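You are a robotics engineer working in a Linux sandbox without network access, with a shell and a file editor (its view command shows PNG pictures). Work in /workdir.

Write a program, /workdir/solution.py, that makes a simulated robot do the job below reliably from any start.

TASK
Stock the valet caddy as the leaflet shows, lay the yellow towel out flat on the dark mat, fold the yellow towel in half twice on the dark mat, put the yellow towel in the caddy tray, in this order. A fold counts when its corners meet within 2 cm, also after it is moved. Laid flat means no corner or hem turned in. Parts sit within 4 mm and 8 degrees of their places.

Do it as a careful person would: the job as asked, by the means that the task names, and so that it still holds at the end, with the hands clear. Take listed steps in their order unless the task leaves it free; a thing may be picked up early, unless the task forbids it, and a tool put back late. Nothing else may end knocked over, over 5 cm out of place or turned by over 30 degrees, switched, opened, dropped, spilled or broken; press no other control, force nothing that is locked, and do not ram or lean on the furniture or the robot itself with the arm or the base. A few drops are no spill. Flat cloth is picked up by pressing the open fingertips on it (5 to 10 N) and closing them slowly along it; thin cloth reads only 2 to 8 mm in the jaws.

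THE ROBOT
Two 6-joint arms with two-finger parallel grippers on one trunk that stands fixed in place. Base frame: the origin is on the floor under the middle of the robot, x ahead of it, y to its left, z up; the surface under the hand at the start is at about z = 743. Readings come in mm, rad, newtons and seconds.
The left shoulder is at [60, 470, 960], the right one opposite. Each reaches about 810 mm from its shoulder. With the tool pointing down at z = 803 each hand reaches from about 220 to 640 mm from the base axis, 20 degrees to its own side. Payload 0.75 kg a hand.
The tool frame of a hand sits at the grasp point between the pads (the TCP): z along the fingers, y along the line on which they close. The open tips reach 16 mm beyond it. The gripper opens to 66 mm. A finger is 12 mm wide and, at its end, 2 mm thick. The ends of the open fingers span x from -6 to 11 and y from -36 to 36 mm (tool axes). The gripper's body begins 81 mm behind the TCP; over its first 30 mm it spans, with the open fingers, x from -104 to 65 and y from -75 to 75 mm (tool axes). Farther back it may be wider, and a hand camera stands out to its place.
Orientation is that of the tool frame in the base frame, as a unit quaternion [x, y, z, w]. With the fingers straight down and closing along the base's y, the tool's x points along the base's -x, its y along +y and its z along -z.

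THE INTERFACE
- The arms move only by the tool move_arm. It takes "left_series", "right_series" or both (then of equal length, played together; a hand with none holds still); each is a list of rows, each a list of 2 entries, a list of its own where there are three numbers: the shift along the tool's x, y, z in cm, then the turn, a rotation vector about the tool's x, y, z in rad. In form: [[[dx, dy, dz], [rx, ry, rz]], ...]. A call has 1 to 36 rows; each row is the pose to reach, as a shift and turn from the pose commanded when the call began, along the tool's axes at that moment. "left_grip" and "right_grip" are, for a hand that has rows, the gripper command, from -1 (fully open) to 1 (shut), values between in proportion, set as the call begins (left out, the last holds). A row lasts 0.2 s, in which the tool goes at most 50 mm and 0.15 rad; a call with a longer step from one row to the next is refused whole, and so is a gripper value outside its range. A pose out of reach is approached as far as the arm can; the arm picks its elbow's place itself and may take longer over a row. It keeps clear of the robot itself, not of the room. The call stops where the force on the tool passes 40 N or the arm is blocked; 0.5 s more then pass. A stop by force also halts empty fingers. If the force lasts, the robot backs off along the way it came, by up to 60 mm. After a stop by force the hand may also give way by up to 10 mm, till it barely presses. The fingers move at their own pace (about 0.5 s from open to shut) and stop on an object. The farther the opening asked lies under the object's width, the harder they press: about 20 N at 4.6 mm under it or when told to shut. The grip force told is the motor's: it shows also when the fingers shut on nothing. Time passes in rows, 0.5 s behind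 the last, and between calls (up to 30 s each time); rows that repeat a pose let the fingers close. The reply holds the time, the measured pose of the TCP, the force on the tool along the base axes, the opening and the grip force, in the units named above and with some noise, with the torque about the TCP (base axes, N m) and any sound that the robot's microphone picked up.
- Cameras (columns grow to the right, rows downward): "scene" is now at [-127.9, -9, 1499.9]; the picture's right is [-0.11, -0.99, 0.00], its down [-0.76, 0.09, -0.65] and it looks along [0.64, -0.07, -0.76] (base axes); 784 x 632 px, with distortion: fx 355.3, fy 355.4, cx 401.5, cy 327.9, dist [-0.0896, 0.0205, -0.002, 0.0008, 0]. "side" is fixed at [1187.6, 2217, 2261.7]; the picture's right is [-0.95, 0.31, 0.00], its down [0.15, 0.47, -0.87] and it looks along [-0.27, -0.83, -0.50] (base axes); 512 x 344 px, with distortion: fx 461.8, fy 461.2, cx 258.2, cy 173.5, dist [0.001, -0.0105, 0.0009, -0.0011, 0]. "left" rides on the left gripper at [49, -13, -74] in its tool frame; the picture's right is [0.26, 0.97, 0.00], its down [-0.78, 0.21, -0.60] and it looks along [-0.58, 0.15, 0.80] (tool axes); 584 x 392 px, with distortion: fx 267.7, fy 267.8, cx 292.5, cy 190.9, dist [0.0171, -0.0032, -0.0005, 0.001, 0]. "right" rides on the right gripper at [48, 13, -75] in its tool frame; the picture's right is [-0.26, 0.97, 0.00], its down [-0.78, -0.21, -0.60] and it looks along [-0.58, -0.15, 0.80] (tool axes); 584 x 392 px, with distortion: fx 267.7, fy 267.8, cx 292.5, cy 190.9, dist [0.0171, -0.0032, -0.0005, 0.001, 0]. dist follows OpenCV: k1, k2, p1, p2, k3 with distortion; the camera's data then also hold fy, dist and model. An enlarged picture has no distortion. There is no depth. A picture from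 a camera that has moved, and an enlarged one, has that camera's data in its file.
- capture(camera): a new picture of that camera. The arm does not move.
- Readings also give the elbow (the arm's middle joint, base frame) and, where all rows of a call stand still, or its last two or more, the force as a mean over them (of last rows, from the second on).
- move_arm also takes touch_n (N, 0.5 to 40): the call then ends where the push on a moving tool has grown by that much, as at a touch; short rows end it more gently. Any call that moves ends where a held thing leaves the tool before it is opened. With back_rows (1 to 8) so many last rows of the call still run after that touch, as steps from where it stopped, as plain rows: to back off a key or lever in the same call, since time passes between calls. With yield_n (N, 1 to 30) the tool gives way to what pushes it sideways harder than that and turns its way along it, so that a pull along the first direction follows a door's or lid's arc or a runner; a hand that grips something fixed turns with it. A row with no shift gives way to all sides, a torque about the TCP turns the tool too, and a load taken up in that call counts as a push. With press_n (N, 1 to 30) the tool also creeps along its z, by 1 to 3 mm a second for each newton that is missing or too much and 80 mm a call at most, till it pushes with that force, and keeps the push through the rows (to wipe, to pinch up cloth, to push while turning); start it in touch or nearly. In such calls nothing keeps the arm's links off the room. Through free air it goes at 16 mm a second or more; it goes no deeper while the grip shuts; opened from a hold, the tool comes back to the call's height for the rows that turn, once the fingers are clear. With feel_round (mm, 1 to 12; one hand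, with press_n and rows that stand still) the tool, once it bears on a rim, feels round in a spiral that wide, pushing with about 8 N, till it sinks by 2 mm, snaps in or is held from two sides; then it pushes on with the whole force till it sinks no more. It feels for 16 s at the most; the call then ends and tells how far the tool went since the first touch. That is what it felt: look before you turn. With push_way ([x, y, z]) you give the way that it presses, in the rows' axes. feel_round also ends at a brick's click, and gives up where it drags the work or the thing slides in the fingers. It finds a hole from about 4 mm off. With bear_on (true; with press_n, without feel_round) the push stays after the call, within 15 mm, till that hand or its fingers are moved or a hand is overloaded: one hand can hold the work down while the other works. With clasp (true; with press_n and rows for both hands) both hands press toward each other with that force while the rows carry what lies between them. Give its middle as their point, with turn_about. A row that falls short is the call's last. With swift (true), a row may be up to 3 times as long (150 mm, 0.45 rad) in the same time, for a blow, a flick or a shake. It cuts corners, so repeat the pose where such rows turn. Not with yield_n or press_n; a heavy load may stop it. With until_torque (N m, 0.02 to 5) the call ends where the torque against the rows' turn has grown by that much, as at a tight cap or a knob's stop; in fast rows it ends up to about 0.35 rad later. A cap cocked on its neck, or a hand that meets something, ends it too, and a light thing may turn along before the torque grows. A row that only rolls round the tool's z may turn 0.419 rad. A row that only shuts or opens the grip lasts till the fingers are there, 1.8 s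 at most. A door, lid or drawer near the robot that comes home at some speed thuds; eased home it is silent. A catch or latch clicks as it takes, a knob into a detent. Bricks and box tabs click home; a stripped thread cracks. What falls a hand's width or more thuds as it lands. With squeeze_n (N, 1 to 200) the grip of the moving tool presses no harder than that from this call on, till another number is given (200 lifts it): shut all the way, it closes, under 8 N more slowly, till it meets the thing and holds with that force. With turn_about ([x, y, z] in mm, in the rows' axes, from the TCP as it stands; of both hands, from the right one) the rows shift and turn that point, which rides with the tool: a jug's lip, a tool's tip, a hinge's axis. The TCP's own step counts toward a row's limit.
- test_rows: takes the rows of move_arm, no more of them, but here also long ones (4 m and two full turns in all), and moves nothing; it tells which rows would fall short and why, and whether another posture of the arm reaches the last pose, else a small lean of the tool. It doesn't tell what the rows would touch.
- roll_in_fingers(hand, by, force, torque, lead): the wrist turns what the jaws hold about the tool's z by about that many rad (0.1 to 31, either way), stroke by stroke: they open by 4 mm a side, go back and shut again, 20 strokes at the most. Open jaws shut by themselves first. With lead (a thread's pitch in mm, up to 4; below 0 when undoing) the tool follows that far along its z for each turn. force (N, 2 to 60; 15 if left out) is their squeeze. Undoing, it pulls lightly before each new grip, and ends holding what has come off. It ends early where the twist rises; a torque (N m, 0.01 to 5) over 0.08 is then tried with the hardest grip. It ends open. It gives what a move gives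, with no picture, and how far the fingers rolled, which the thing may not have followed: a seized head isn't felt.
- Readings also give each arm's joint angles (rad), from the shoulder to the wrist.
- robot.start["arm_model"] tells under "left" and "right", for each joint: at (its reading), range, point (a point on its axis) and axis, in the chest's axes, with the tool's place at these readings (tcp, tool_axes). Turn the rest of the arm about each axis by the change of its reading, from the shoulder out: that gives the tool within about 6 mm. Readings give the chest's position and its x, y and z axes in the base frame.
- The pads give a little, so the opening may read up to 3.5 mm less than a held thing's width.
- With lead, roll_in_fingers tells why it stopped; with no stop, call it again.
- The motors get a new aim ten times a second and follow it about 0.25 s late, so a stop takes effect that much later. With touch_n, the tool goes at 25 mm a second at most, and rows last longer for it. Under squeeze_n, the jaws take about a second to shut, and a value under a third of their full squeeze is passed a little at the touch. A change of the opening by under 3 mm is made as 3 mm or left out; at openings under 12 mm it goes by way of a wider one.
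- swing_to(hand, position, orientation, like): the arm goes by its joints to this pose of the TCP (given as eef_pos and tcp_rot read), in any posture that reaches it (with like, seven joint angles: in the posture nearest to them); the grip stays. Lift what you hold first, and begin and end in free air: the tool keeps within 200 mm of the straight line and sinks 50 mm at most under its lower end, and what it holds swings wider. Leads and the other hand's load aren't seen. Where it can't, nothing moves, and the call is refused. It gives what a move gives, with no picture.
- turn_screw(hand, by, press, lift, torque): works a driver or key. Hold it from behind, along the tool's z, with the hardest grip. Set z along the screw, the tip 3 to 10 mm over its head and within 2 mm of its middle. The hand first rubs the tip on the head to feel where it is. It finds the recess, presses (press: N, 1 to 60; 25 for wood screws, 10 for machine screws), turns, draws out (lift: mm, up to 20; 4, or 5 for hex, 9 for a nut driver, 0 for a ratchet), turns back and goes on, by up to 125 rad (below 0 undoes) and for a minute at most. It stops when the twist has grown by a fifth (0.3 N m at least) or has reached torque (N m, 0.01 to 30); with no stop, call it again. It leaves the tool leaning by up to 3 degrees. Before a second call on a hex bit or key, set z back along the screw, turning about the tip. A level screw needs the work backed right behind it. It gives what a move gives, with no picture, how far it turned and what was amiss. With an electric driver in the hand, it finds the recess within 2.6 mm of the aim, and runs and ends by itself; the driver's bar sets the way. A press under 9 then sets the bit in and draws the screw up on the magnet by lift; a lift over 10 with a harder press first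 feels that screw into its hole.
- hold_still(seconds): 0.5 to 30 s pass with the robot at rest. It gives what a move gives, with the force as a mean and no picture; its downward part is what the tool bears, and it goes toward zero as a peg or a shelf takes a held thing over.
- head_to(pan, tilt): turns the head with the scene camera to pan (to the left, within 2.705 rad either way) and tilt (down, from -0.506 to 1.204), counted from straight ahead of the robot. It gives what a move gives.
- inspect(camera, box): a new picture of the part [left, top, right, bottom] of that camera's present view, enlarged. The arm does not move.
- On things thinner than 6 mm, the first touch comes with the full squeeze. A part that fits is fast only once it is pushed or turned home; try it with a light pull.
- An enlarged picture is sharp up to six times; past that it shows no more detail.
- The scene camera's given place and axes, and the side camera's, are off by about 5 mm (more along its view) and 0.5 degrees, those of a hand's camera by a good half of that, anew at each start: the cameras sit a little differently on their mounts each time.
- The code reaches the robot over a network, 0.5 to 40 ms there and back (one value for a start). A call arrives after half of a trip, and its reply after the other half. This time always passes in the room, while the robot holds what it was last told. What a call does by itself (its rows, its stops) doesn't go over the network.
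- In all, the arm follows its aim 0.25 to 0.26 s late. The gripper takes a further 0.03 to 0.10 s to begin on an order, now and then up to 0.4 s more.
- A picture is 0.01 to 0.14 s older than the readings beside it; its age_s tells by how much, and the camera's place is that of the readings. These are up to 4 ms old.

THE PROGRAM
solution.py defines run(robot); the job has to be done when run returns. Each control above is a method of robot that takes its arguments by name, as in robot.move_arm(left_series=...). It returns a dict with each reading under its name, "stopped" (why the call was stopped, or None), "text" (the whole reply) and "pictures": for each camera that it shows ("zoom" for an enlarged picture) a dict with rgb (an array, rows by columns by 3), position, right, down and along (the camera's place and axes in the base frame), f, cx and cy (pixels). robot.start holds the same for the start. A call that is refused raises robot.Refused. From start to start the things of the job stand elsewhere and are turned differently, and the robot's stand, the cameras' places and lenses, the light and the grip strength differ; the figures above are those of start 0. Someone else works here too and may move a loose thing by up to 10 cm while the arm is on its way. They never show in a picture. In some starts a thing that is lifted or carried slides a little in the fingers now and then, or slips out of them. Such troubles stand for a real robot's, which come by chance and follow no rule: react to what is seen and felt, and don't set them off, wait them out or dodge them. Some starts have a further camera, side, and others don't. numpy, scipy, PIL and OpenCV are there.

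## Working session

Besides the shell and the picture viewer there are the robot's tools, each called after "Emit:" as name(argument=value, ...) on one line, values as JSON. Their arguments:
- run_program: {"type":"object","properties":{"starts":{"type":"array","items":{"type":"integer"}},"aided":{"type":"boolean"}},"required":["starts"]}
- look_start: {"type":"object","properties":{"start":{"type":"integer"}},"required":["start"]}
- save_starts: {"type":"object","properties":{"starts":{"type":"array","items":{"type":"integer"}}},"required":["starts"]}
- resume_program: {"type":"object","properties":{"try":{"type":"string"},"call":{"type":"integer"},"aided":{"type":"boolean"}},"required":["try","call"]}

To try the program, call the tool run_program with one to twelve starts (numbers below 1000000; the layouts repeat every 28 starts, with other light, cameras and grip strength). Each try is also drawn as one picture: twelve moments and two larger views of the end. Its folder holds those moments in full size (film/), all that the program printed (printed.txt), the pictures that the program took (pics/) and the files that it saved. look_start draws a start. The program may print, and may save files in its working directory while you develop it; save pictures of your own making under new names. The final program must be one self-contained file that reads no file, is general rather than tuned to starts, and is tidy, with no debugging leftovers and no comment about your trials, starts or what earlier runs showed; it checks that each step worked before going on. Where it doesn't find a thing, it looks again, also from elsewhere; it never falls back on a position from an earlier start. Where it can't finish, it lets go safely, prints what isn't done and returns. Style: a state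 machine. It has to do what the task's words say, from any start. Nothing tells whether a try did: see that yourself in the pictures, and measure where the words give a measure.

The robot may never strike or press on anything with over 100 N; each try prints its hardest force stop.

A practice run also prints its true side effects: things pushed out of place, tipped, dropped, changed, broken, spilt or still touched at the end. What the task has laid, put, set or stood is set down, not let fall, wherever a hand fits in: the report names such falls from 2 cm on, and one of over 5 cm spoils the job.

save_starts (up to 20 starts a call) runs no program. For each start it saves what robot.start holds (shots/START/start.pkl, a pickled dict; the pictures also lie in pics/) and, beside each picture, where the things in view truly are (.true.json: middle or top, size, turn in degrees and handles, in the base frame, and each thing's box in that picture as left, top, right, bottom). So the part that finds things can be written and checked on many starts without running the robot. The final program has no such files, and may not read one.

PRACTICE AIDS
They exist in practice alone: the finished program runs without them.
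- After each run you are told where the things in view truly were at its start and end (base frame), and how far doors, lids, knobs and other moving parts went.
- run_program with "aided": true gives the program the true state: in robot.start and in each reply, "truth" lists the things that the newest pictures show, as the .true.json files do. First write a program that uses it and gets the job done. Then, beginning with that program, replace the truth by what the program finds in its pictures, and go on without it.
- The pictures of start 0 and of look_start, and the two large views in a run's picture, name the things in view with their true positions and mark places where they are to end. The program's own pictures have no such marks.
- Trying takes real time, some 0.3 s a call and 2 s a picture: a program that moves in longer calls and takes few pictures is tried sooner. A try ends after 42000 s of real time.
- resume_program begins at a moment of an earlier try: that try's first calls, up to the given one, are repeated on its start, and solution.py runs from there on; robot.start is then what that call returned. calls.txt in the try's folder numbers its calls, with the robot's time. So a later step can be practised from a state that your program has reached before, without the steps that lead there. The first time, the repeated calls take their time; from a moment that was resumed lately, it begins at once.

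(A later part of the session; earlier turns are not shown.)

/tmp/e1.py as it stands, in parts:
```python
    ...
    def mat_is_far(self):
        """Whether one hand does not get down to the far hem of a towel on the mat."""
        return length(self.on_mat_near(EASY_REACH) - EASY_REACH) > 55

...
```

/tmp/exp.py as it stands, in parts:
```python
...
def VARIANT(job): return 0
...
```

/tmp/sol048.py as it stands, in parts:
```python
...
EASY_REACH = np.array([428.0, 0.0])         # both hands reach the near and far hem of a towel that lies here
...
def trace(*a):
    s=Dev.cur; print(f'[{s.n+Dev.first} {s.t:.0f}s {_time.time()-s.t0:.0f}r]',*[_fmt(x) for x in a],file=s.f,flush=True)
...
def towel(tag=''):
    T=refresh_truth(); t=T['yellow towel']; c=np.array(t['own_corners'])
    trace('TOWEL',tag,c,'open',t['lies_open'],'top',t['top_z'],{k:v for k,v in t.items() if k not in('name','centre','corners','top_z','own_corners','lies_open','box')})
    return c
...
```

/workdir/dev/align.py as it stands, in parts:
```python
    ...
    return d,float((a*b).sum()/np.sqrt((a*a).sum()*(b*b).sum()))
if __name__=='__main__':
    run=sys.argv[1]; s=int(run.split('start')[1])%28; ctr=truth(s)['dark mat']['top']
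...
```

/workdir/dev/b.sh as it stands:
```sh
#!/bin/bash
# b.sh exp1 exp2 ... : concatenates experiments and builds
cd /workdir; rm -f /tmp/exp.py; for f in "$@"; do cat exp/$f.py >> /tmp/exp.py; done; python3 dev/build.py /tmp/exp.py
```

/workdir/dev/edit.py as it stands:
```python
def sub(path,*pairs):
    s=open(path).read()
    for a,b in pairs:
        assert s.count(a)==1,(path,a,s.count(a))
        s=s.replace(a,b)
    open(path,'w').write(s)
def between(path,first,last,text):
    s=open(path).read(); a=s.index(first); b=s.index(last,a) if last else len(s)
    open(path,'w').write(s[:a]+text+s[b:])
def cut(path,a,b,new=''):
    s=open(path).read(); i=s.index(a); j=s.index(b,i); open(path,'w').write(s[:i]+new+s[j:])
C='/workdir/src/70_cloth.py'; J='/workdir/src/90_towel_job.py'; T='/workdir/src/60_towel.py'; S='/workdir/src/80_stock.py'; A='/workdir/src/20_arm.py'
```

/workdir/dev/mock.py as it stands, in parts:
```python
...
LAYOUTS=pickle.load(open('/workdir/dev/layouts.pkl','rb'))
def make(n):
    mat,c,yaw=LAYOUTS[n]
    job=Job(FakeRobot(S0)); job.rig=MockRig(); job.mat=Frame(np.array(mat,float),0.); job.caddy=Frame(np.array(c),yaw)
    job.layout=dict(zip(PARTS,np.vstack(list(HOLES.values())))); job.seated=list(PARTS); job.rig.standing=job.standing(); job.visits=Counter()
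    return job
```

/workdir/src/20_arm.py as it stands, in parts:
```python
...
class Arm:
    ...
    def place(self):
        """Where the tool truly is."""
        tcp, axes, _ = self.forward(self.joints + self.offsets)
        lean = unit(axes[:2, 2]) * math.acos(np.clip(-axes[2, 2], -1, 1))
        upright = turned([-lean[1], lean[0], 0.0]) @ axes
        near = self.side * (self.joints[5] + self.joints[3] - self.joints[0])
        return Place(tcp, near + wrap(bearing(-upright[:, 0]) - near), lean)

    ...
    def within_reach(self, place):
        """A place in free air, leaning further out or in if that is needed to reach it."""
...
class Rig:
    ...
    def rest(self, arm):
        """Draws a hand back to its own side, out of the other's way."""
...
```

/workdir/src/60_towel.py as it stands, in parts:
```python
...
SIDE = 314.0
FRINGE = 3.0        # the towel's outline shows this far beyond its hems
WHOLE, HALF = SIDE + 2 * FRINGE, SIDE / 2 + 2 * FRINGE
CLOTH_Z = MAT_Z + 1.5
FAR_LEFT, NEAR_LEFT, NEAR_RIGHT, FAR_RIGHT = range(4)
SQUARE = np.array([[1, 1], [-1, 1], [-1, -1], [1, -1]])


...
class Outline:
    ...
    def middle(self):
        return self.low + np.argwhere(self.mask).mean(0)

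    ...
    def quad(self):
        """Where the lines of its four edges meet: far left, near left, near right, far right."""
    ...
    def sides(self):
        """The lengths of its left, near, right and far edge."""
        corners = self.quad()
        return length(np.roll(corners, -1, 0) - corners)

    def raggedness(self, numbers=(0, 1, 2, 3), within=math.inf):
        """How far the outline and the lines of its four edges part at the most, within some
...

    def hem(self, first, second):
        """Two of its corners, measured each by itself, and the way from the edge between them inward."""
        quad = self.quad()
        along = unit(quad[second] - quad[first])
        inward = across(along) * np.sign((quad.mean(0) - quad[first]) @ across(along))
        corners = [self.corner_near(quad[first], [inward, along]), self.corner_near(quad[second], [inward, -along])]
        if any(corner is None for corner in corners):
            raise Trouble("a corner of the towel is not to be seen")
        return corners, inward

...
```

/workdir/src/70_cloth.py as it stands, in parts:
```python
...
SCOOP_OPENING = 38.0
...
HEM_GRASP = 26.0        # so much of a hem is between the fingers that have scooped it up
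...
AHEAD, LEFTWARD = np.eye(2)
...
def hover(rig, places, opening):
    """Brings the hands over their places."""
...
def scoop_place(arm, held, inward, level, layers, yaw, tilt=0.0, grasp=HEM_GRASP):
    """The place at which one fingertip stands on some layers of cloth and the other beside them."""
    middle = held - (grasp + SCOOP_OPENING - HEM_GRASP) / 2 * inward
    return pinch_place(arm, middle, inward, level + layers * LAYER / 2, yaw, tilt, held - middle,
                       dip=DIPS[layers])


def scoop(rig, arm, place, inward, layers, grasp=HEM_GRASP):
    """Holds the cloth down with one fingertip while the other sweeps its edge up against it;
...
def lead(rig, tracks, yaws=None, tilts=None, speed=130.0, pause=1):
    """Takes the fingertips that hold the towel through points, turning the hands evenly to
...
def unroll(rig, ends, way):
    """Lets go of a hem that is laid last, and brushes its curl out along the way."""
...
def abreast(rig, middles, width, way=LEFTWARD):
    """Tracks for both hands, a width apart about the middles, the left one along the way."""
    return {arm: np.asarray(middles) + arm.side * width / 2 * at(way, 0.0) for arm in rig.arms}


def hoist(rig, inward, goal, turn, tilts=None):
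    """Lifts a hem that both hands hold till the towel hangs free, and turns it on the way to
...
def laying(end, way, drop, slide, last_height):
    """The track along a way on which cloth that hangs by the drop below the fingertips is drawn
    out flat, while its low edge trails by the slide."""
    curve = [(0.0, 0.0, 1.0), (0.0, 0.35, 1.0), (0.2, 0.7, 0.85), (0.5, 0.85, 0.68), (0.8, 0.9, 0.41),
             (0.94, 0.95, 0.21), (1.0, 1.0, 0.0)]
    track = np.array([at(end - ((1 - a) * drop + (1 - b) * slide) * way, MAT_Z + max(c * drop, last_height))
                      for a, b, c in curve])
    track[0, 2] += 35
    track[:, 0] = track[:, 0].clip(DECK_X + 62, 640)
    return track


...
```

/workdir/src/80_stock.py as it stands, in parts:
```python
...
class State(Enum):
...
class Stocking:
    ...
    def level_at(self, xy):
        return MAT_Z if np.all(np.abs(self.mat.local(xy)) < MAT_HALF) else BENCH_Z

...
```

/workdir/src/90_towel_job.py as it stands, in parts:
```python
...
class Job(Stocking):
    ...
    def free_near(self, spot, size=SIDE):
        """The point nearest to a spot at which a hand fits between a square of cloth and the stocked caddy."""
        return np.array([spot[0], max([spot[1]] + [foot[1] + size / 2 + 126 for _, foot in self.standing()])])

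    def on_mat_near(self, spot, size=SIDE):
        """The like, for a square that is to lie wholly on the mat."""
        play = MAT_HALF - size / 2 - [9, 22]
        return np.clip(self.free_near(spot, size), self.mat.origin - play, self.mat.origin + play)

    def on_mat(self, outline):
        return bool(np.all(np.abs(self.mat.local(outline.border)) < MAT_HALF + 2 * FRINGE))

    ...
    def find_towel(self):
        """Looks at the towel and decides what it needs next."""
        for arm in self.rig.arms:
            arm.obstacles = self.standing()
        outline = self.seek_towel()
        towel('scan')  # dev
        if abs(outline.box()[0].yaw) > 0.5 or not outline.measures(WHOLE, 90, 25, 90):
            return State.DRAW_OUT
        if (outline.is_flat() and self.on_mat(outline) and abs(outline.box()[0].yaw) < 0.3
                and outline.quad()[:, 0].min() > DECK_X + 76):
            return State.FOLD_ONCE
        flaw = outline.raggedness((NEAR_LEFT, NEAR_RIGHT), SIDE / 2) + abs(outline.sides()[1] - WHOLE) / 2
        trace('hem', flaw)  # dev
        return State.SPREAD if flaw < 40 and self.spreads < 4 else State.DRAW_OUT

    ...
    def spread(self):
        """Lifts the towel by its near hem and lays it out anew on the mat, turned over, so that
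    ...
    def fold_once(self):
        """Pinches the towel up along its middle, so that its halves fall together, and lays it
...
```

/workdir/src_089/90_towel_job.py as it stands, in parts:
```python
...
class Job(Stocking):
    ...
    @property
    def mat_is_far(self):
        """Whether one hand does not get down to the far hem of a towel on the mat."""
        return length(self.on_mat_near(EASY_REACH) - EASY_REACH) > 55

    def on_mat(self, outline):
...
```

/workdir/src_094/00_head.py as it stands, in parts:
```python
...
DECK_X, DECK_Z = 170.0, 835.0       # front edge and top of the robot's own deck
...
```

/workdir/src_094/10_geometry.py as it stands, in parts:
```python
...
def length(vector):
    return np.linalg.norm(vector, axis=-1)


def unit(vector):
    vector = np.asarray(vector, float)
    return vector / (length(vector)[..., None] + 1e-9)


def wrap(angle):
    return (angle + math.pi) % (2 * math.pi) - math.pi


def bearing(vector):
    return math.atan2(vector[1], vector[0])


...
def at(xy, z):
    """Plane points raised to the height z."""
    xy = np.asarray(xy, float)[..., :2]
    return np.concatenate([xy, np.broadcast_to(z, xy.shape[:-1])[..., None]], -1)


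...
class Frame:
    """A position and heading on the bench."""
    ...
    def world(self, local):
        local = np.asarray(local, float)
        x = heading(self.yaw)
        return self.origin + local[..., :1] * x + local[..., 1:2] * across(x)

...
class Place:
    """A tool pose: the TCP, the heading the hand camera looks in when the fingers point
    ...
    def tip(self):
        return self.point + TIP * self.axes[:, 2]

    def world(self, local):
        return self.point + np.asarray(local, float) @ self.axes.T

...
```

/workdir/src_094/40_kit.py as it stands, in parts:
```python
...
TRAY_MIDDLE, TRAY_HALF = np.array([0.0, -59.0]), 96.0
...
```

```bash
cd /workdir/dev; cat > dry2.py <<'EOF'
"""dry2.py [-v] [-f] layouts.. : kinematic dry run of the towel states (-f: from the flat towel on)"""
from mock import *
import lib,traceback
g=vars(lib); nop=lambda *a,**k:None
g.update(towel=lambda *a:np.zeros((4,3)),scene=nop,jaws=nop,snap=nop,closeup=nop,fold_dist=lambda *a:np.zeros(6),refresh_truth=nop,examine=nop,trace=lambda *a:print(*a) if '-v' in sys.argv else None,has_cloth=lambda *a:True)
def rect(c,w,h,a=0.): return Frame(np.array(c,float),a).world(np.array([[1,1],[-1,1],[-1,-1],[1,-1]])*[w/2,h/2])
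_lead=lib.lead
def dry(n):
    var=int(os.environ.get('VAR',2)); g['VARIANT']=lambda j:var; off=np.array(eval(os.environ.get('OFF','0,0')),float)
    job=make(n); rig=job.rig; L,R=rig.arms; job.locate_caddy=lambda *a:rig.rest(R)
    te,sk=job.take_end,job.seek_towel
    def take():
        o=te(); q=job.towel.quad(); job.far=(q[0]+q[3])/2-[95,0]
        rig.polys=[rect(job.far-[80,0],160,163)]
        return o
    def seek():
        if rig.state=='FOLD_ONCE': rig.polys=[rect(job.left_at+[0,30]+off/3,320,163)]
        return sk()
    job.take_end,job.seek_towel=take,seek
    st=State.FIND_TOWEL; c=job.mat.world([110,370]); rig.polys=[c+np.array([[-160,0],[-60,-100],[80,-70],[80,70],[-60,100]])]; seq=[]
    spot=job.on_mat_near(EASY_REACH); spot2=np.array([spot[0],max(spot[1],-70)])
    if '-f' in sys.argv: rig.polys=[rect(spot2+off,320,320)]; job.left_at=spot; job.towel=1; job.spreads=2
    try:
        while st is not State.DONE and len(seq)<34:
            rig.state=st.name; rig.taut=268
            if st is State.DOUBLE: h=L.place.tip[:2]; rig.polys=[h+np.array([[0,0],[-90,-290],[0,-380],[90,-290]])]; rig.taut=330
            if st is State.TAKE_SECOND: h=L.place.tip[:2]; rig.polys=[h+np.array([[0,0],[-215,-215],[0,-430]])]
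            if st is State.OPEN_OUT: rig.polys=[rect(spot+off+[15,0],290,320)]
            if st is State.SPREAD: rig.polys=[rect(spot2+off,320,320) if job.spreads else rect(spot2+off-[15,0],290,320)]
            if st is State.CHECK_TRAY: rig.polys=[rect(job.caddy.world(TRAY_MIDDLE),160,160,job.caddy.yaw)]
            seq.append(st.name); st=getattr(job,st.name.lower())()
        print(n,LAYOUTS[n][0],var,'ok',len(seq),spot,round(rig.maxlean,2))
    except Exception as e:
        tb=traceback.extract_tb(sys.exc_info()[2]); print(n,LAYOUTS[n][0],var,seq[-1],repr(e)[:150],[(f.name,f.lineno) for f in tb[1:5]])
    for k,v in rig.worst.items():
        if v[0]<{'floor':12,'hands':6,'deck':5,'parts':15}[k[0]]: print('    ',k,v)
    sys.stdout.flush(); return job
if __name__=='__main__':
    for n in [int(a) for a in sys.argv[1:] if a.isdigit()]: dry(n)
EOF
cat lib.py | head -30; nproc; time (echo 0 5 1 4 6 19 3 22 | xargs -n4 -P2 python3 dry2.py)
```

```text
"""offline access to the program's code and to kept data"""
import glob,pickle,sys,os,json
import numpy as np, cv2
sys.path.insert(0,'/workdir/dev')
from common import truth,start,loadpic,grid
np.set_printoptions(linewidth=200,suppress=True,precision=2)
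def trace(*a): pass
def keep(*a,**k): pass
for _f in sorted(glob.glob('/workdir/src/*.py')): exec(compile(open(_f).read(),_f,'exec'),globals())
def unpack(o):
    if isinstance(o,tuple) and len(o)==2 and isinstance(o[0],str):
        if o[0]=='View':
            v=View.__new__(View); v.__dict__.update(o[1]); v.rgb=cv2.imdecode(v.rgb,1); v.free=cv2.imdecode(v.free,0)>0; return v
        if o[0] in('Frame','Place'): return globals()[o[0]](**o[1])
    if isinstance(o,list): return [unpack(x) for x in o]
    if isinstance(o,dict): return {k:unpack(x) for k,x in o.items()}
    return o
def load(f): return unpack(pickle.load(open(f,'rb')))
def kept(run,tag): return [load(f) for f in sorted(glob.glob(f'{run}/dbg/*_{tag}.pkl'))]
def calls(run):
    out=[]; f=open(run+'/calls.pkl','rb')
    while True:
        try: out.append(pickle.load(f))
        except Exception: return out
def runs(n): return sorted(glob.glob(f'/workdir/runs/{n:03d}_*'),key=lambda r:int(r.split('start')[-1].split('_')[0]) if r.split('start')[-1].split('_')[0].isdigit() else 0)
class FakeRobot:
    def __init__(s,st): s.start=st
2
0 [485.0, -110.0] 2 SPREAD Trouble('the left hand does not reach [609.  44. 761.]') [('spread', 194), ('unroll', 190), ('within_reach', 144)]
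5 [485.0, -160.0] 2 SPREAD Trouble('the left hand does not reach [609.  43. 761.]') [('spread', 194), ('unroll', 190), ('within_reach', 144)]
6 [435.0, 40.0] 2 ok 14 [428.   9.] 1.05
     ('parts', 'STOW') (11, ('right', [456.0, -402.0, 786.0], 1.94, [-0.0, 0.0]))
1 [435.0, -60.0] 2 ok 14 [428. -29.] 1.15
19 [435.0, -10.0] 2 ok 14 [428.   0.] 1.15
4 [435.0, -110.0] 2 SPREAD Trouble('the left hand does not reach [588.  42. 763.]') [('spread', 194), ('unroll', 190), ('within_reach', 144)]
3 [385.0, -10.0] 2 ok 14 [419.   0.] 1.15
     ('parts', 'STOW') (11, ('right', [377.0, -417.0, 786.0], 1.47, [0.0, -0.0]))
22 [385.0, 40.0] 2 ok 14 [419.   9.] 1.05
real	0m57.878s
user	1m19.006s
sys	0m4.754s
```

```bash
cd /workdir; sed -n '/def find_towel/,/def corner_pinch/p;/def take_hem/,/def fold_once/p' src_094/90_towel_job.py; cat dev/sq.py; cat dev/uv.py
```

```text
    def find_towel(self):
        """Looks at the towel and decides what it needs next."""
        for arm in self.rig.arms:
            arm.obstacles = self.standing()
        outline = self.seek_towel()
        towel('scan')  # dev
        if abs(outline.box()[0].yaw) > 0.5 or not outline.measures(WHOLE, 90, 25, 90):
            return State.DRAW_OUT
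        if outline.lacks(self.laid) and self.irons < 2:
            return State.IRON
        if (outline.is_flat() and self.on_mat(outline) and abs(outline.box()[0].yaw) < 0.3
                and outline.quad()[:, 0].min() > DECK_X + 76):
            return State.FOLD_ONCE
        flaw = outline.raggedness((NEAR_LEFT, NEAR_RIGHT), SIDE / 2) + abs(outline.sides()[1] - WHOLE) / 2
        trace('hem', flaw)  # dev
        return State.SPREAD if flaw < 40 and self.spreads < 2 + outline.is_flat() else State.DRAW_OUT

    def corner_pinch(self, arm, corner, inward, along, turn, laid_yaw, slide=STILL):
    def take_hem(self, yaws, layers, inset, tilts=(0.0, 0.0)):
        """Scoops the near edge up, an inset from its ends. Returns the way from it into the towel,
        and how far each hand holds it from its corner, along that way and to the left of it."""
        rig, places, offsets = self.rig, {}, {}
        corners, inward = self.towel.hem(NEAR_LEFT, NEAR_RIGHT)
        for arm, yaw, tilt, corner in zip(rig.arms, yaws, tilts, corners):
            held = corner + (FRINGE + HEM_GRASP) * inward - arm.side * inset * across(inward)
            places[arm] = scoop_place(arm, held, inward, self.level_at(held), layers, yaw, tilt)
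            rig.rest(arm)
        hover(rig, places, SCOOP_OPENING)
        for (arm, place), corner in zip(places.items(), corners):
            offsets[arm] = Frame(corner, bearing(inward)).local(scoop(rig, arm, place, inward, layers))
            if not has_cloth(arm):
                raise Trouble("the fingers did not catch the towel's edge")
        return inward, offsets

    def iron(self):
        """Strokes the towel outward wherever it falls short of its whole square."""
        self.irons += 1
        towel('uniron'); snap('p', at(self.left_at, 750.), (180, 180, 10))  # dev
        for spot, way, lack in self.towel.lacks(self.laid):
            end, run = np.maximum(spot + 6 * way, [DECK_X + 82, -math.inf]), min(2 * lack + 30, 130)
            if abs(way[1]) < 0.4 and (VARIANT(self) + self.irons) % 2: run = lack + 12 + (end - spot) @ way  # dev
            trace('VARIANT iron', lack, run - lack, way)  # dev
            with suppress(Trouble):
                stroke_out(self.rig, at(end, CLOTH_Z), way, run, 170.0)
        snap('p', at(self.left_at, 750.), (180, 180, 10))  # dev
        return State.FIND_TOWEL

    def spread(self):
        """Lifts the towel by its near hem and lays it out anew on the mat; turned over unless it
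        was flat, so that what was tucked under comes to lie on top."""
        rig, middle = self.rig, self.on_mat_near(EASY_REACH)
        self.spreads += 1
        inward, _ = self.take_hem(FACING_IN, 1, 18.0 + min(self.towel.raggedness((NEAR_LEFT, NEAR_RIGHT), 60), 30))
        self.laid, self.irons = -1 if self.towel.is_flat() else 1, 0
        if self.laid > 0:
            middle[1] = max(middle[1], EASY_REACH[1] - 70)
        self.left_at, way = middle, self.laid * AHEAD
        trace('VARIANT laid', self.laid)  # dev
        track = laying(middle + (SIDE / 2 - HEM_GRASP + 9) * way, way, SIDE - HEM_GRASP, 50.0, 10.0)
        hoist(rig, inward, at([EASY_REACH[0], middle[1]], track[0, 2]), -bearing(inward))
        width = stretch(rig, SIDE - HEM_INSET)
        lead(rig, abreast(rig, track[:1], width), pause=4)
        lead(rig, abreast(rig, track[1:], width), speed=110)
        towel('laid3')  # dev
        let_lie(rig, dict.fromkeys(rig.arms, way), 16.0)
        return State.FIND_TOWEL

    def smooth_corners(self, numbers, layers):
        """Strokes some corners of the towel's outline flat, each with the nearer hand."""
        rig, corners = self.rig, self.towel.quad()
        for number in numbers:
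            outward = unit(sum(unit(corners[number] - corners[number - step]) for step in (1, 3)))
            arm = min(rig.arms, key=lambda arm: length(corners[number] - 50 * outward - arm.shoulder[:2]))
            rig.rest(rig.other(arm))
            smooth(rig, arm, corners[number], outward, MAT_Z + layers * LAYER)

    def fold(self, layers, yaws, tilt, slide):
        """Lifts the near edge and draws it back till the far one has slid so far; then lays it on
        that one. The right hand leans by the tilt to make room for the left."""
        rig, (left, right) = self.rig, self.rig.arms
        way = unit(np.array([1, -1, -1, 1]) @ self.towel.quad())
        _, offsets = self.take_hem(yaws, layers, 20.0, (0.0, tilt))
        width, line = 0.99 * span(rig), unit((left.place.tip - right.place.tip)[:2])
        far_edge = Frame(between_hands(rig) + (SIDE - HEM_GRASP - slide) * way, bearing(way))
        track = [at(far_edge.world([-back, 0]), MAT_Z + height)
                 for back, height in [(SIDE - HEM_GRASP - slide - 10, 70)] + FOLDING]
        self.left_at, self.shunned, self.layered = far_edge.world([-SIDE / 4, 0]), far_edge.world([-SIDE / 2, -40 * tilt]), True
        towel('held'); trace('ERR held', *offsets.values(), slide, [arm.width for arm in rig.arms], [arm.place.lean for arm in rig.arms])  # dev
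        lead(rig, abreast(rig, track[:2], width, line), tilts={right: tilt}, speed=90, pause=2)
        towel('pulled'); snap('p', at(self.left_at, 790.), (120, 190, 50))  # dev
        lead(rig, abreast(rig, track[2:], width, line), tilts={left: -0.22, right: tilt or -0.22}, speed=90, pause=3)
        spots = {arm: Frame(self.lower_corner(arm, far_edge, offsets[arm][1]), far_edge.yaw).world(offsets[arm] * [-1, 1] + OVERLAP[layers, arm.name])
                 for arm in ([left] if tilt else rig.arms)}
        spots.setdefault(right, spots[left] - width * across(way) + (offsets[left] - offsets[right])[0] * way)
        way = across(unit(spots[right] - spots[left]))
        end = at((spots[left] + spots[right]) / 2, MAT_Z + 7 + 2 * layers * LAYER)
        tracks = abreast(rig, [end + at(-75 * way, 55.0), end + at(-45 * way, 26.0), end + 4 * UP], width, across(way))
        lead(rig, tracks, {arm: yaw + bearing(way) for arm, yaw in zip(rig.arms, yaws)}, {right: tilt}, speed=70, pause=2)
        for _ in range(2):
            rig.go({arm: arm.place.with_tip(track[-1] - 4 * UP) for arm, track in tracks.items()}, speed=30, pause=2)
        towel('placed'); trace('ERR tips', *[arm.place.tip for arm in tracks], *[arm.place.lean for arm in tracks], [arm.width for arm in tracks]); [jaws(rig, arm) for arm in tracks]  # dev
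        let_lie(rig, dict.fromkeys(rig.arms, way), (16.0, 16.0, 38.0)[VARIANT(self) % 3]); trace('VARIANT release', VARIANT(self) % 3 == 2)
        self.withdraw()
        self.seek_towel()
        trace('FOLD rough', fold_dist(towel('rough')))  # dev

    def lower_corner(self, arm, edge, inset):
        """The corner of the lying edge that a hand sees ahead of it."""
        way, guess = heading(edge.yaw), edge.world([0, edge.local(arm.place.tip)[1] - inset])
        view = self.rig.look(arm)
        corner = Outline([view], guess, 200).corner_near(guess, [-way, np.sign(inset) * across(way)])
        keep('lower', view, guess=guess, side=arm.side); trace('ERR lower', arm.name, guess, corner)  # dev
        if corner is None:
            raise Trouble("the towel's far edge is not to be seen")
        return corner

    def fold_once(self):
"""sq.py RUN [starts]: very short sequence of the towel states"""
import sys,re,glob
run=sys.argv[1]; starts=sys.argv[2:] or sorted((d.split('start')[1] for d in glob.glob(f'/workdir/runs/{run}_start*')),key=int)
N=dict(DRAW_OUT='D',DOUBLE='',TAKE_SECOND='',OPEN_OUT='O',IRON='I',SPREAD='S',FOLD_ONCE='F1',TURN_TOWEL='T',FOLD_AGAIN='F2',STOW='ST',CHECK_TRAY='C',FIND_TOWEL='')
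for s in starts:
    L=open(f'/workdir/runs/{run}_start{s}/log.txt').read().split('\n'); out=[]; on=False; lk=0
    for l in L:
        m=re.match(r'\[(\d+) (\d+)s (\d+)r\] (.*)',l)
        if not m: continue
        t=m[4].strip()
        if t=='== FIND_TOWEL': on=True
        if t.startswith('=='):
            st=t[3:]
            if on and N.get(st,st): out.append(N.get(st,st))
        elif t.startswith('TOWEL scan'):
            o=float(t.split('open ')[1].split()[0])
            if o>.55: out.append(f'{m[1]}:{round(o*100)}')
        elif t.startswith('lacks') and st=='FIND_TOWEL' and '-q' not in sys.argv: out[-1]+=re.sub(r'\.0+','',t[6:])
        elif t.startswith('VARIANT laid'): out[-1]+='+-'['-' in t]
        elif re.match('TROUBLE|CRASH',t): out.append('!'+' '.join(t.split()[-3:]))
        elif t=='end': out.append(m[3]+'r')
    print(s,' '.join(out))
"""uv.py RUN [starts]: corner offsets per step. u toward the open long side, v toward the open end (outward positive)"""
import sys,re,glob,numpy as np,math
run=sys.argv[1]; starts=sys.argv[2:] or sorted((d.split('start')[1] for d in glob.glob(f'/workdir/runs/{run}_start*')),key=int)
f=lambda d:'(%d,%d,%d)'%tuple(np.round(d)) if len(d)==3 else '(%d,%d)'%tuple(np.round(d))
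for s in starts:
    order=None; out=[]; laid=None; frame=0; st=''
    for l in open(f'/workdir/runs/{run}_start{s}/log.txt'):
        if '== ' in l: st=l.split('== ')[1].strip()
        if 'LAID' in l: laid=float(l.split()[-2])
        if 'FRAME' in l: frame=float(l.split()[-1])
        if 'TROUBLE' in l and order is not None: out.append('!'+l.split('TROUBLE')[1].strip()[:40])
        m=re.search(r'TOWEL (\S+) (\[\[.*?\]\])',l)
        if '== FOLD_ONCE' in l:
            d=c[:,:2]-c[:,:2].mean(0); order=[int((d@w).argmax()) for w in ([1,-1],[-1,-1],[-1,1],[1,1])]; out.append('\n'+s+'@'+l[1:].split()[0]); laid=None; frame=0
        if '== FIND_TOWEL' in l: order=None
        if not m: continue
        c=np.array(eval(m[2])); tag=m[1]
        if order is None: continue
        L=c[order]
        if np.linalg.norm(L[0]-L[1])>100: continue
        if np.linalg.norm(L[0]-L[3])>120:
            if tag not in('rough','fold1','turned','matched','held'): continue
            v=(L[0]-L[3])[:2]; v/=np.linalg.norm(v); u=np.array([-v[1],v[0]]); R=np.array([[*u,0],[*v,0],[0,0,1]])
            out.append(f'{tag} 2-1{f(R@(L[1]-L[0]))} 3-4{f(R@(L[2]-L[3])*[1,-1,1])}')
        else:
            if tag in('hang4',): continue
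            a=laid if tag in('in','tray','felt_tray','tidied') else frame
            R=np.array([[-math.sin(a),math.cos(a),0],[math.cos(a),math.sin(a),0],[0,0,1]])
            out.append(f'\n   {tag} '+' '.join(f(R@(p-L[1])) for p in L[[0,2,3]]))
    if out: print(' '.join(out).lstrip('\n'))
```

```bash
cd /workdir; cat > /tmp/e.py <<'EOF'
import sys; sys.path.insert(0,'dev')
from edit import *
sub(J,('''        flaw = outline.raggedness((NEAR_LEFT, NEAR_RIGHT), SIDE / 2) + abs(outline.sides()[1] - WHOLE) / 2
        trace('hem', flaw)  # dev
        return State.SPREAD if flaw < 40 and self.spreads < 4 else State.DRAW_OUT
''','''        return State.SPREAD if self.hem_to_take() and self.spreads < 4 else State.DRAW_OUT

    def hem_to_take(self):
        """A whole hem within reach by which to turn the towel over, or None."""
        hems = [NEAR_HEM, FAR_HEM] if length(self.towel.middle - EASY_REACH) < 45 else [NEAR_HEM]
        return next((hem for hem in hems[::-1 if self.mat_is_far() else 1] if self.towel.flaw(*hem) < 40), None)
'''),
('''    def on_mat(self, outline):''','''    def mat_is_far(self):
        return length(self.on_mat_near(EASY_REACH) - EASY_REACH) > 45

    def on_mat(self, outline):'''))
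cut(J,'    def spread(self):','    def fold_once(self):','''    def spread(self):
        """Lifts the towel by a hem and lays it out anew, turned over, so that what was tucked under
        comes to lie on top. A far mat is reached only by laying toward the robot."""
        rig, hem, places = self.rig, self.hem_to_take(), {}
        way = AHEAD if hem == NEAR_HEM else -AHEAD
        self.spreads += 1
        corners, inward = self.towel.hem(*hem)
        inset = 55.0
        if self.spreads == 1 and VARIANT(self) % 2: inset = 22.0 + min(self.towel.raggedness(hem, 60) / 2, 20)  # dev
        trace('VARIANT inset', inset); trace('VARIANT laid', way[0])  # dev
        for arm, corner, other in zip(rig.arms, corners, corners[::-1]):
            held = corner + (FRINGE + HEM_GRASP) * inward + inset * unit(other - corner)
            places[arm] = scoop_place(arm, held, inward, self.level_at(held), 1, math.pi / 2)
            rig.rest(arm)
        hover(rig, places, SCOOP_OPENING)
        for arm, place in places.items():
            scoop(rig, arm, place, inward, 1)
        self.left_at = middle = EASY_REACH if hem == NEAR_HEM and self.mat_is_far() else self.on_mat_near(EASY_REACH)
        track = laying(middle + (SIDE / 2 - HEM_GRASP) * way, way, SIDE - HEM_GRASP, 50.0, 10.0)
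        width = hoist(rig, inward, at([EASY_REACH[0], middle[1]], track[0, 2]), wrap(bearing(way) - bearing(inward)))
        lead(rig, abreast(rig, track[:1], width), pause=4)
        lead(rig, abreast(rig, track[1:], width), speed=110)
        unroll(rig, abreast(rig, at(track[-1], CLOTH_Z + 5), width), way)
        return State.FIND_TOWEL

''')
sub(T,('''SQUARE = np.array([[1, 1], [-1, 1], [-1, -1], [1, -1]])
''','''NEAR_HEM, FAR_HEM = (NEAR_LEFT, NEAR_RIGHT), (FAR_LEFT, FAR_RIGHT)
'''),
('''    def hem(self, first, second):''','''    def flaw(self, first, second):
        """How far the edge between two of its corners is from a whole, straight hem."""
        quad = self.quad()
        return self.raggedness((first, second), SIDE / 2) + abs(length(quad[second] - quad[first]) - WHOLE) / 2

    def hem(self, first, second):'''))
sub(J,('self.towel.hem(NEAR_LEFT, NEAR_RIGHT)','self.towel.hem(*NEAR_HEM)'))
sub('/workdir/dev/uv.py',('([1,-1],[-1,-1],[-1,1],[1,1])','([-1,-1],[1,-1],[1,1],[-1,1])'))
sub('/workdir/dev/dry2.py',("rig.polys=[rect(spot2+off,320,320) if job.spreads else rect(spot2+off-[15,0],290,320)]","spot2=EASY_REACH if job.mat_is_far() and job.hem_to_take()==NEAR_HEM else spot; rig.polys=[rect(spot2+off,320,320) if job.spreads else rect(spot2+off-[15,0],290,320)]"),("spot2=np.array([spot[0],max(spot[1],-70)])","spot2=spot"))
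EOF
python3 /tmp/e.py; grep -n SQUARE src/*.py; cd dev; time (echo 0 5 1 4 6 19 3 22 | xargs -n4 -P2 python3 dry2.py)
```

```text
0 [485.0, -110.0] 2 ok 14 [451. -79.] 1.25
6 [435.0, 40.0] 2 ok 14 [428.   9.] 1.05
     ('parts', 'STOW') (11, ('right', [456.0, -402.0, 786.0], 1.94, [-0.0, 0.0]))
5 [485.0, -160.0] 2 SPREAD Trouble('the left hand does not reach [ 640.  -23. 1082.]') [('spread', 198), ('lead', 155), ('within_reach', 144)]
19 [435.0, -10.0] 2 ok 14 [428.   0.] 1.15
1 [435.0, -60.0] 2 ok 14 [428. -29.] 1.15
3 [385.0, -10.0] 2 ok 14 [419.   0.] 1.15
     ('parts', 'STOW') (11, ('right', [377.0, -417.0, 786.0], 1.47, [0.0, -0.0]))
4 [435.0, -110.0] 2 ok 14 [428. -79.] 1.15
22 [385.0, 40.0] 2 ok 14 [419.   9.] 1.05
real	0m49.135s
user	1m25.209s
sys	0m4.724s
```

```bash
cd /workdir/dev; cat > /tmp/t.py <<'EOF'
import sys; sys.path.insert(0,'/workdir/dev')
from mock import *
job=make(5); L=job.rig.left
for z in (1066,1031,990):
  for y in (23,0,-10,-23):
    out=[]
    for x in (600,620,630,640,650,660):
        p=Place(np.array([x,y,z+16.]),math.pi/2)
        try: q=L.within_reach(p); out.append(round(float(length(q.lean)),2))
        except Trouble: out.append(None)
    print(z,y,out)
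print(job.on_mat_near(EASY_REACH), job.free_near(EASY_REACH-[0,300]))
EOF
python3 /tmp/t.py
```

```text
1066 23 [0.95, 1.05, 1.1, 1.15, 1.2, 1.25]
1066 0 [1.05, 1.15, 1.2, 1.25, 1.3, None]
1066 -10 [1.1, 1.2, 1.25, 1.3, None, None]
1066 -23 [1.15, 1.25, 1.3, None, None, None]
1031 23 [0.9, 1.0, 1.05, 1.1, 1.15, 1.2]
1031 0 [1.0, 1.05, 1.1, 1.15, 1.25, 1.3]
1031 -10 [1.0, 1.1, 1.15, 1.2, 1.3, None]
1031 -23 [1.05, 1.15, 1.25, 1.3, 1.35, None]
990 23 [0.8, 0.9, 0.95, 1.0, 1.05, 1.1]
990 0 [0.9, 1.0, 1.05, 1.1, 1.15, 1.2]
990 -10 [0.95, 1.05, 1.1, 1.15, 1.2, None]
990 -23 [1.0, 1.1, 1.15, 1.2, None, None]
[ 451. -129.] [ 428.   -156.55]
```

```bash
cd /workdir; cat > /tmp/e.py <<'EOF'
import sys; sys.path.insert(0,'dev')
from edit import *
sub(J,('[9, 22]','[9, 14]'))
sub(C,('clip(DECK_X + 62, 640)','clip(DECK_X + 62, min(640, 745 + end[1]))'))
EOF
python3 /tmp/e.py; cd dev; (VAR=1 python3 dry2.py 5 0 | cut -c1-200) & (OFF=10,-10 VAR=3 python3 dry2.py 5 7 1| cut -c1-200); wait; cd ..; cat exp/*.py | grep -n "def towel" -A12 | head -40; cat dev/build.py
```

```text
5 [485.0, -160.0] 1 ok 14 [ 451. -121.] 1.25
0 [485.0, -110.0] 1 ok 14 [451. -71.] 1.25
5 [485.0, -160.0] 3 ok 14 [ 451. -121.] 1.25
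7 [485.0, -110.0] 3 ok 14 [451. -71.] 1.25
     ('parts', 'STOW') (11, ('right', [480.0, -481.0, 786.0], 1.69, [0.0, 0.0]))
1 [435.0, -60.0] 3 ok 14 [428. -21.] 1.15
92:def towel_part(job):
93-    rig,mat=job.rig,job.mat
94-    towel('start'); o=scan(rig,rig.arms,mat.world([100,370]),330)
95-    for k in range(2):
96-        o,c=draw_out(rig,mat,o); save_job(job,'job_tri'); cost,pair,i=best_pair(o,c)
97-        if cost<9: break
98-    o=spread(rig,mat,o,pair); save_job(job,'job_flat')
99-def main(robot): towel_part(stock(robot))
100-run=guarded(main)
101-def pinch(rig,arm,place,opening=50.,press=7,slow=False):
102-    above=place.shifted(25*UP)
103-    rig.travel(arm,arm.within_reach(place.shifted(70*UP)),height=max(arm.place.point[2],900),opening=opening)
104-    rig.go({arm:above},speed=100,pause=2); rig.settle(arm,above,within=2.0,tries=2)
"""build.py [exp.py|final]  -> /workdir/solution.py"""
import sys,glob,re
mode=sys.argv[1]
src=''.join(open(f).read() for f in sorted(glob.glob('/workdir/src/*.py')))
if mode=='final':
    src='\n'.join(l for l in src.split('\n') if not l.rstrip().endswith('# dev')).rstrip()+'\n'
else:
    src+='\n'+open('/workdir/dev/hooks.py').read()+'\n'+open(mode).read()
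compile(src,'solution.py','exec')
open('/workdir/solution.py','w').write(src)
```

```bash
cd /workdir; cp -r src src_110; dev/b.sh full; cat dev/hooks.py | cut -c1-220
```

```text
# ---- development hooks
import pickle as _pickle, time as _time, os as _os, traceback as _tb
class Dev:
    cur=None; first=0
    def __init__(s,robot):
        s._r=robot; s.start=robot.start; s.Refused=robot.Refused; s.n=0; s.t=robot.start.get('time',0); s.t0=_time.time()
        s.f=open('log.txt','w'); s.T={}; s.calls=open('calls.pkl','wb'); Dev.cur=s; s._note('start',{},robot.start); s.k=0; s.pics=[]
        _os.makedirs('dbg',exist_ok=True)
    def _note(s,name,kw,r):
        for t in r.get('truth') or []: s.T[t['name']]=t
        s.t=r.get('time',s.t)
        _pickle.dump((s.n,name,kw,{k:v for k,v in r.items() if k!='pictures'}),s.calls); s.calls.flush()
    def __getattr__(s,name):
        def call(**kw):
            s.n+=1; r=getattr(s._r,name)(**kw); s._note(name,kw,r)
            extra=[l for l in r['text'].split('\n') if any(w in l for w in ('stopped','reach','sound','heard','left the','slip','thud','click')) and 'as much as was asked' not in l]
            if extra and name!='test_rows': trace('   !',name,' | '.join(extra)[:260])
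            return r
        return call
def _fmt(a):
    if isinstance(a,np.ndarray): return str(np.round(a.astype(float),1 if np.abs(a).max(initial=0)>5 else 2).tolist()).replace(' ','')
    if isinstance(a,(float,np.floating)): return '%.2f'%a
    if isinstance(a,(list,tuple)): return '['+','.join(_fmt(x) for x in a)+']'
    return str(a)
def trace(*a):
    s=Dev.cur; print(f'[{s.n+Dev.first} {s.t:.0f}s {_time.time()-s.t0:.0f}r]',*[_fmt(x) for x in a],file=s.f,flush=True)
def keep(tag,obj=None,**kw):
    """saves views (as png + pickle) or other objects"""
    s=Dev.cur; s.k+=1; base=f'dbg/{s.k:03d}_{tag}'
    def pack(o):
        if isinstance(o,View):
            d=dict(o.__dict__); d['rgb']=cv2.imencode('.png',o.rgb)[1]; d['free']=cv2.imencode('.png',o.free.astype(np.uint8))[1]
            return ('View',{k:v for k,v in d.items() if k in('rgb','free','origin','axes','lens','distortion','size','joints','eye')})
        if isinstance(o,(Frame,Place)): return (type(o).__name__,dict(o.__dict__))
        if isinstance(o,Arm): return o.name
        if isinstance(o,(list,tuple)): return [pack(x) for x in o]
        if isinstance(o,dict): return {pack(k):pack(x) for k,x in o.items()}
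        return o
    _pickle.dump(dict(obj=pack(obj),truth=dict(s.T),n=s.n,**pack(kw)),open(base+'.pkl','wb'))
def refresh_truth():
    s=Dev.cur; s.capture(camera='scene'); return s.T
def snap(tag,c,h):
    """scene zoom for my own eyes"""
    s=Dev.cur; v=View(s.start['pictures']['scene']) if 'scene' in s.start['pictures'] else getattr(s,'_sv',None) if '_sv' in s.__dict__ else None
    if v is None: v=s._sv=View(s.capture(camera='scene')['pictures']['scene'])
    P=np.array([[c[0]+a*h[0],c[1]+b*h[1],c[2]+e*h[2]] for a in (-1,1) for b in (-1,1) for e in (-1,1)])
    uv=v.project(P); lo=np.maximum(uv.min(0),0); hi=np.minimum(uv.max(0),[783,631])
    z=View(s.inspect(camera='scene',box=[int(lo[0]),int(lo[1]),int(hi[0]),int(hi[1])])['pictures']['zoom']); keep(tag,z); return z
def guarded(fn):
    def run(robot):
        d=Dev(robot)
        try: fn(d)
        except Exception: trace('CRASH',_tb.format_exc()[-900:]); print('CRASH',_tb.format_exc()[-200:])
        trace('end')
    return run
def report(part):
    if not Dev.cur.T: return
    T=refresh_truth(); t=T['valet caddy']; F=Frame(np.array(t['centre'][:2]),math.radians(t['yaw']))
    trace('RESULT',part.colour,F.local(T[part.name]['centre']),T[part.name]['centre'][2],T[part.name]['tilt'],t['centre'])
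def towel(tag=''):
    T=refresh_truth(); t=T['yellow towel']; c=np.array(t['own_corners'])
    trace('TOWEL',tag,c,'open',t['lies_open'],'top',t['top_z'],{k:v for k,v in t.items() if k not in('name','centre','corners','top_z','own_corners','lies_open','box')})
    return c
def save_job(job,name='job'):
    rig=job.rig
    d=dict(start={k:v for k,v in Dev.cur.start.items() if k!='pictures'},arms=[dict(offsets=a.offsets,mount=a.mount,lag=a.lag,gains=a.gains) for a in rig.arms],
           mat=(job.mat.origin,job.mat.yaw),caddy=(job.caddy.origin,job.caddy.yaw) if job.caddy else None,n=Dev.cur.n,first=Dev.first)
    _pickle.dump(d,open(name+'.pkl','wb')); trace('SAVED',name)
def scene(mat,tag,z=800.,h=(260,330,80)): return snap(tag,at(mat.origin+[0,40],z),h)
def jaws(rig,arm,tag='jaws'):
    if not Dev.jaws: return
    u,w=(292+(35 if arm.name=='left' else -35)*0,150)
    z=rig._true_view(arm,Dev.cur.inspect(camera=arm.name,box=[u-110,w-100,u+110,w+120])['pictures']['zoom']); keep(tag,z)
Dev.jaws=True
def fold_dist(c):
    d=length(c[:,None]-c[None]); return np.round(d[np.triu_indices(4,1)])
def closeup(rig,arm,p,tag='close',half=45):
    try:
        pl=arm.viewpoints(p,260,HOVER_Z-20)[0]; rig.travel(arm,pl,height=HOVER_Z,opening=FULL_OPENING,pause=2)
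    except (Trouble,IndexError) as t: trace('no closeup',t); return
    v=rig.look(arm); P=np.array(p)+half*np.array([[1,1,0],[1,-1,0],[-1,1,0],[-1,-1,0],[0,0,.6]]); keep(tag,rig.enlarge(arm,v,P),p=p)
```

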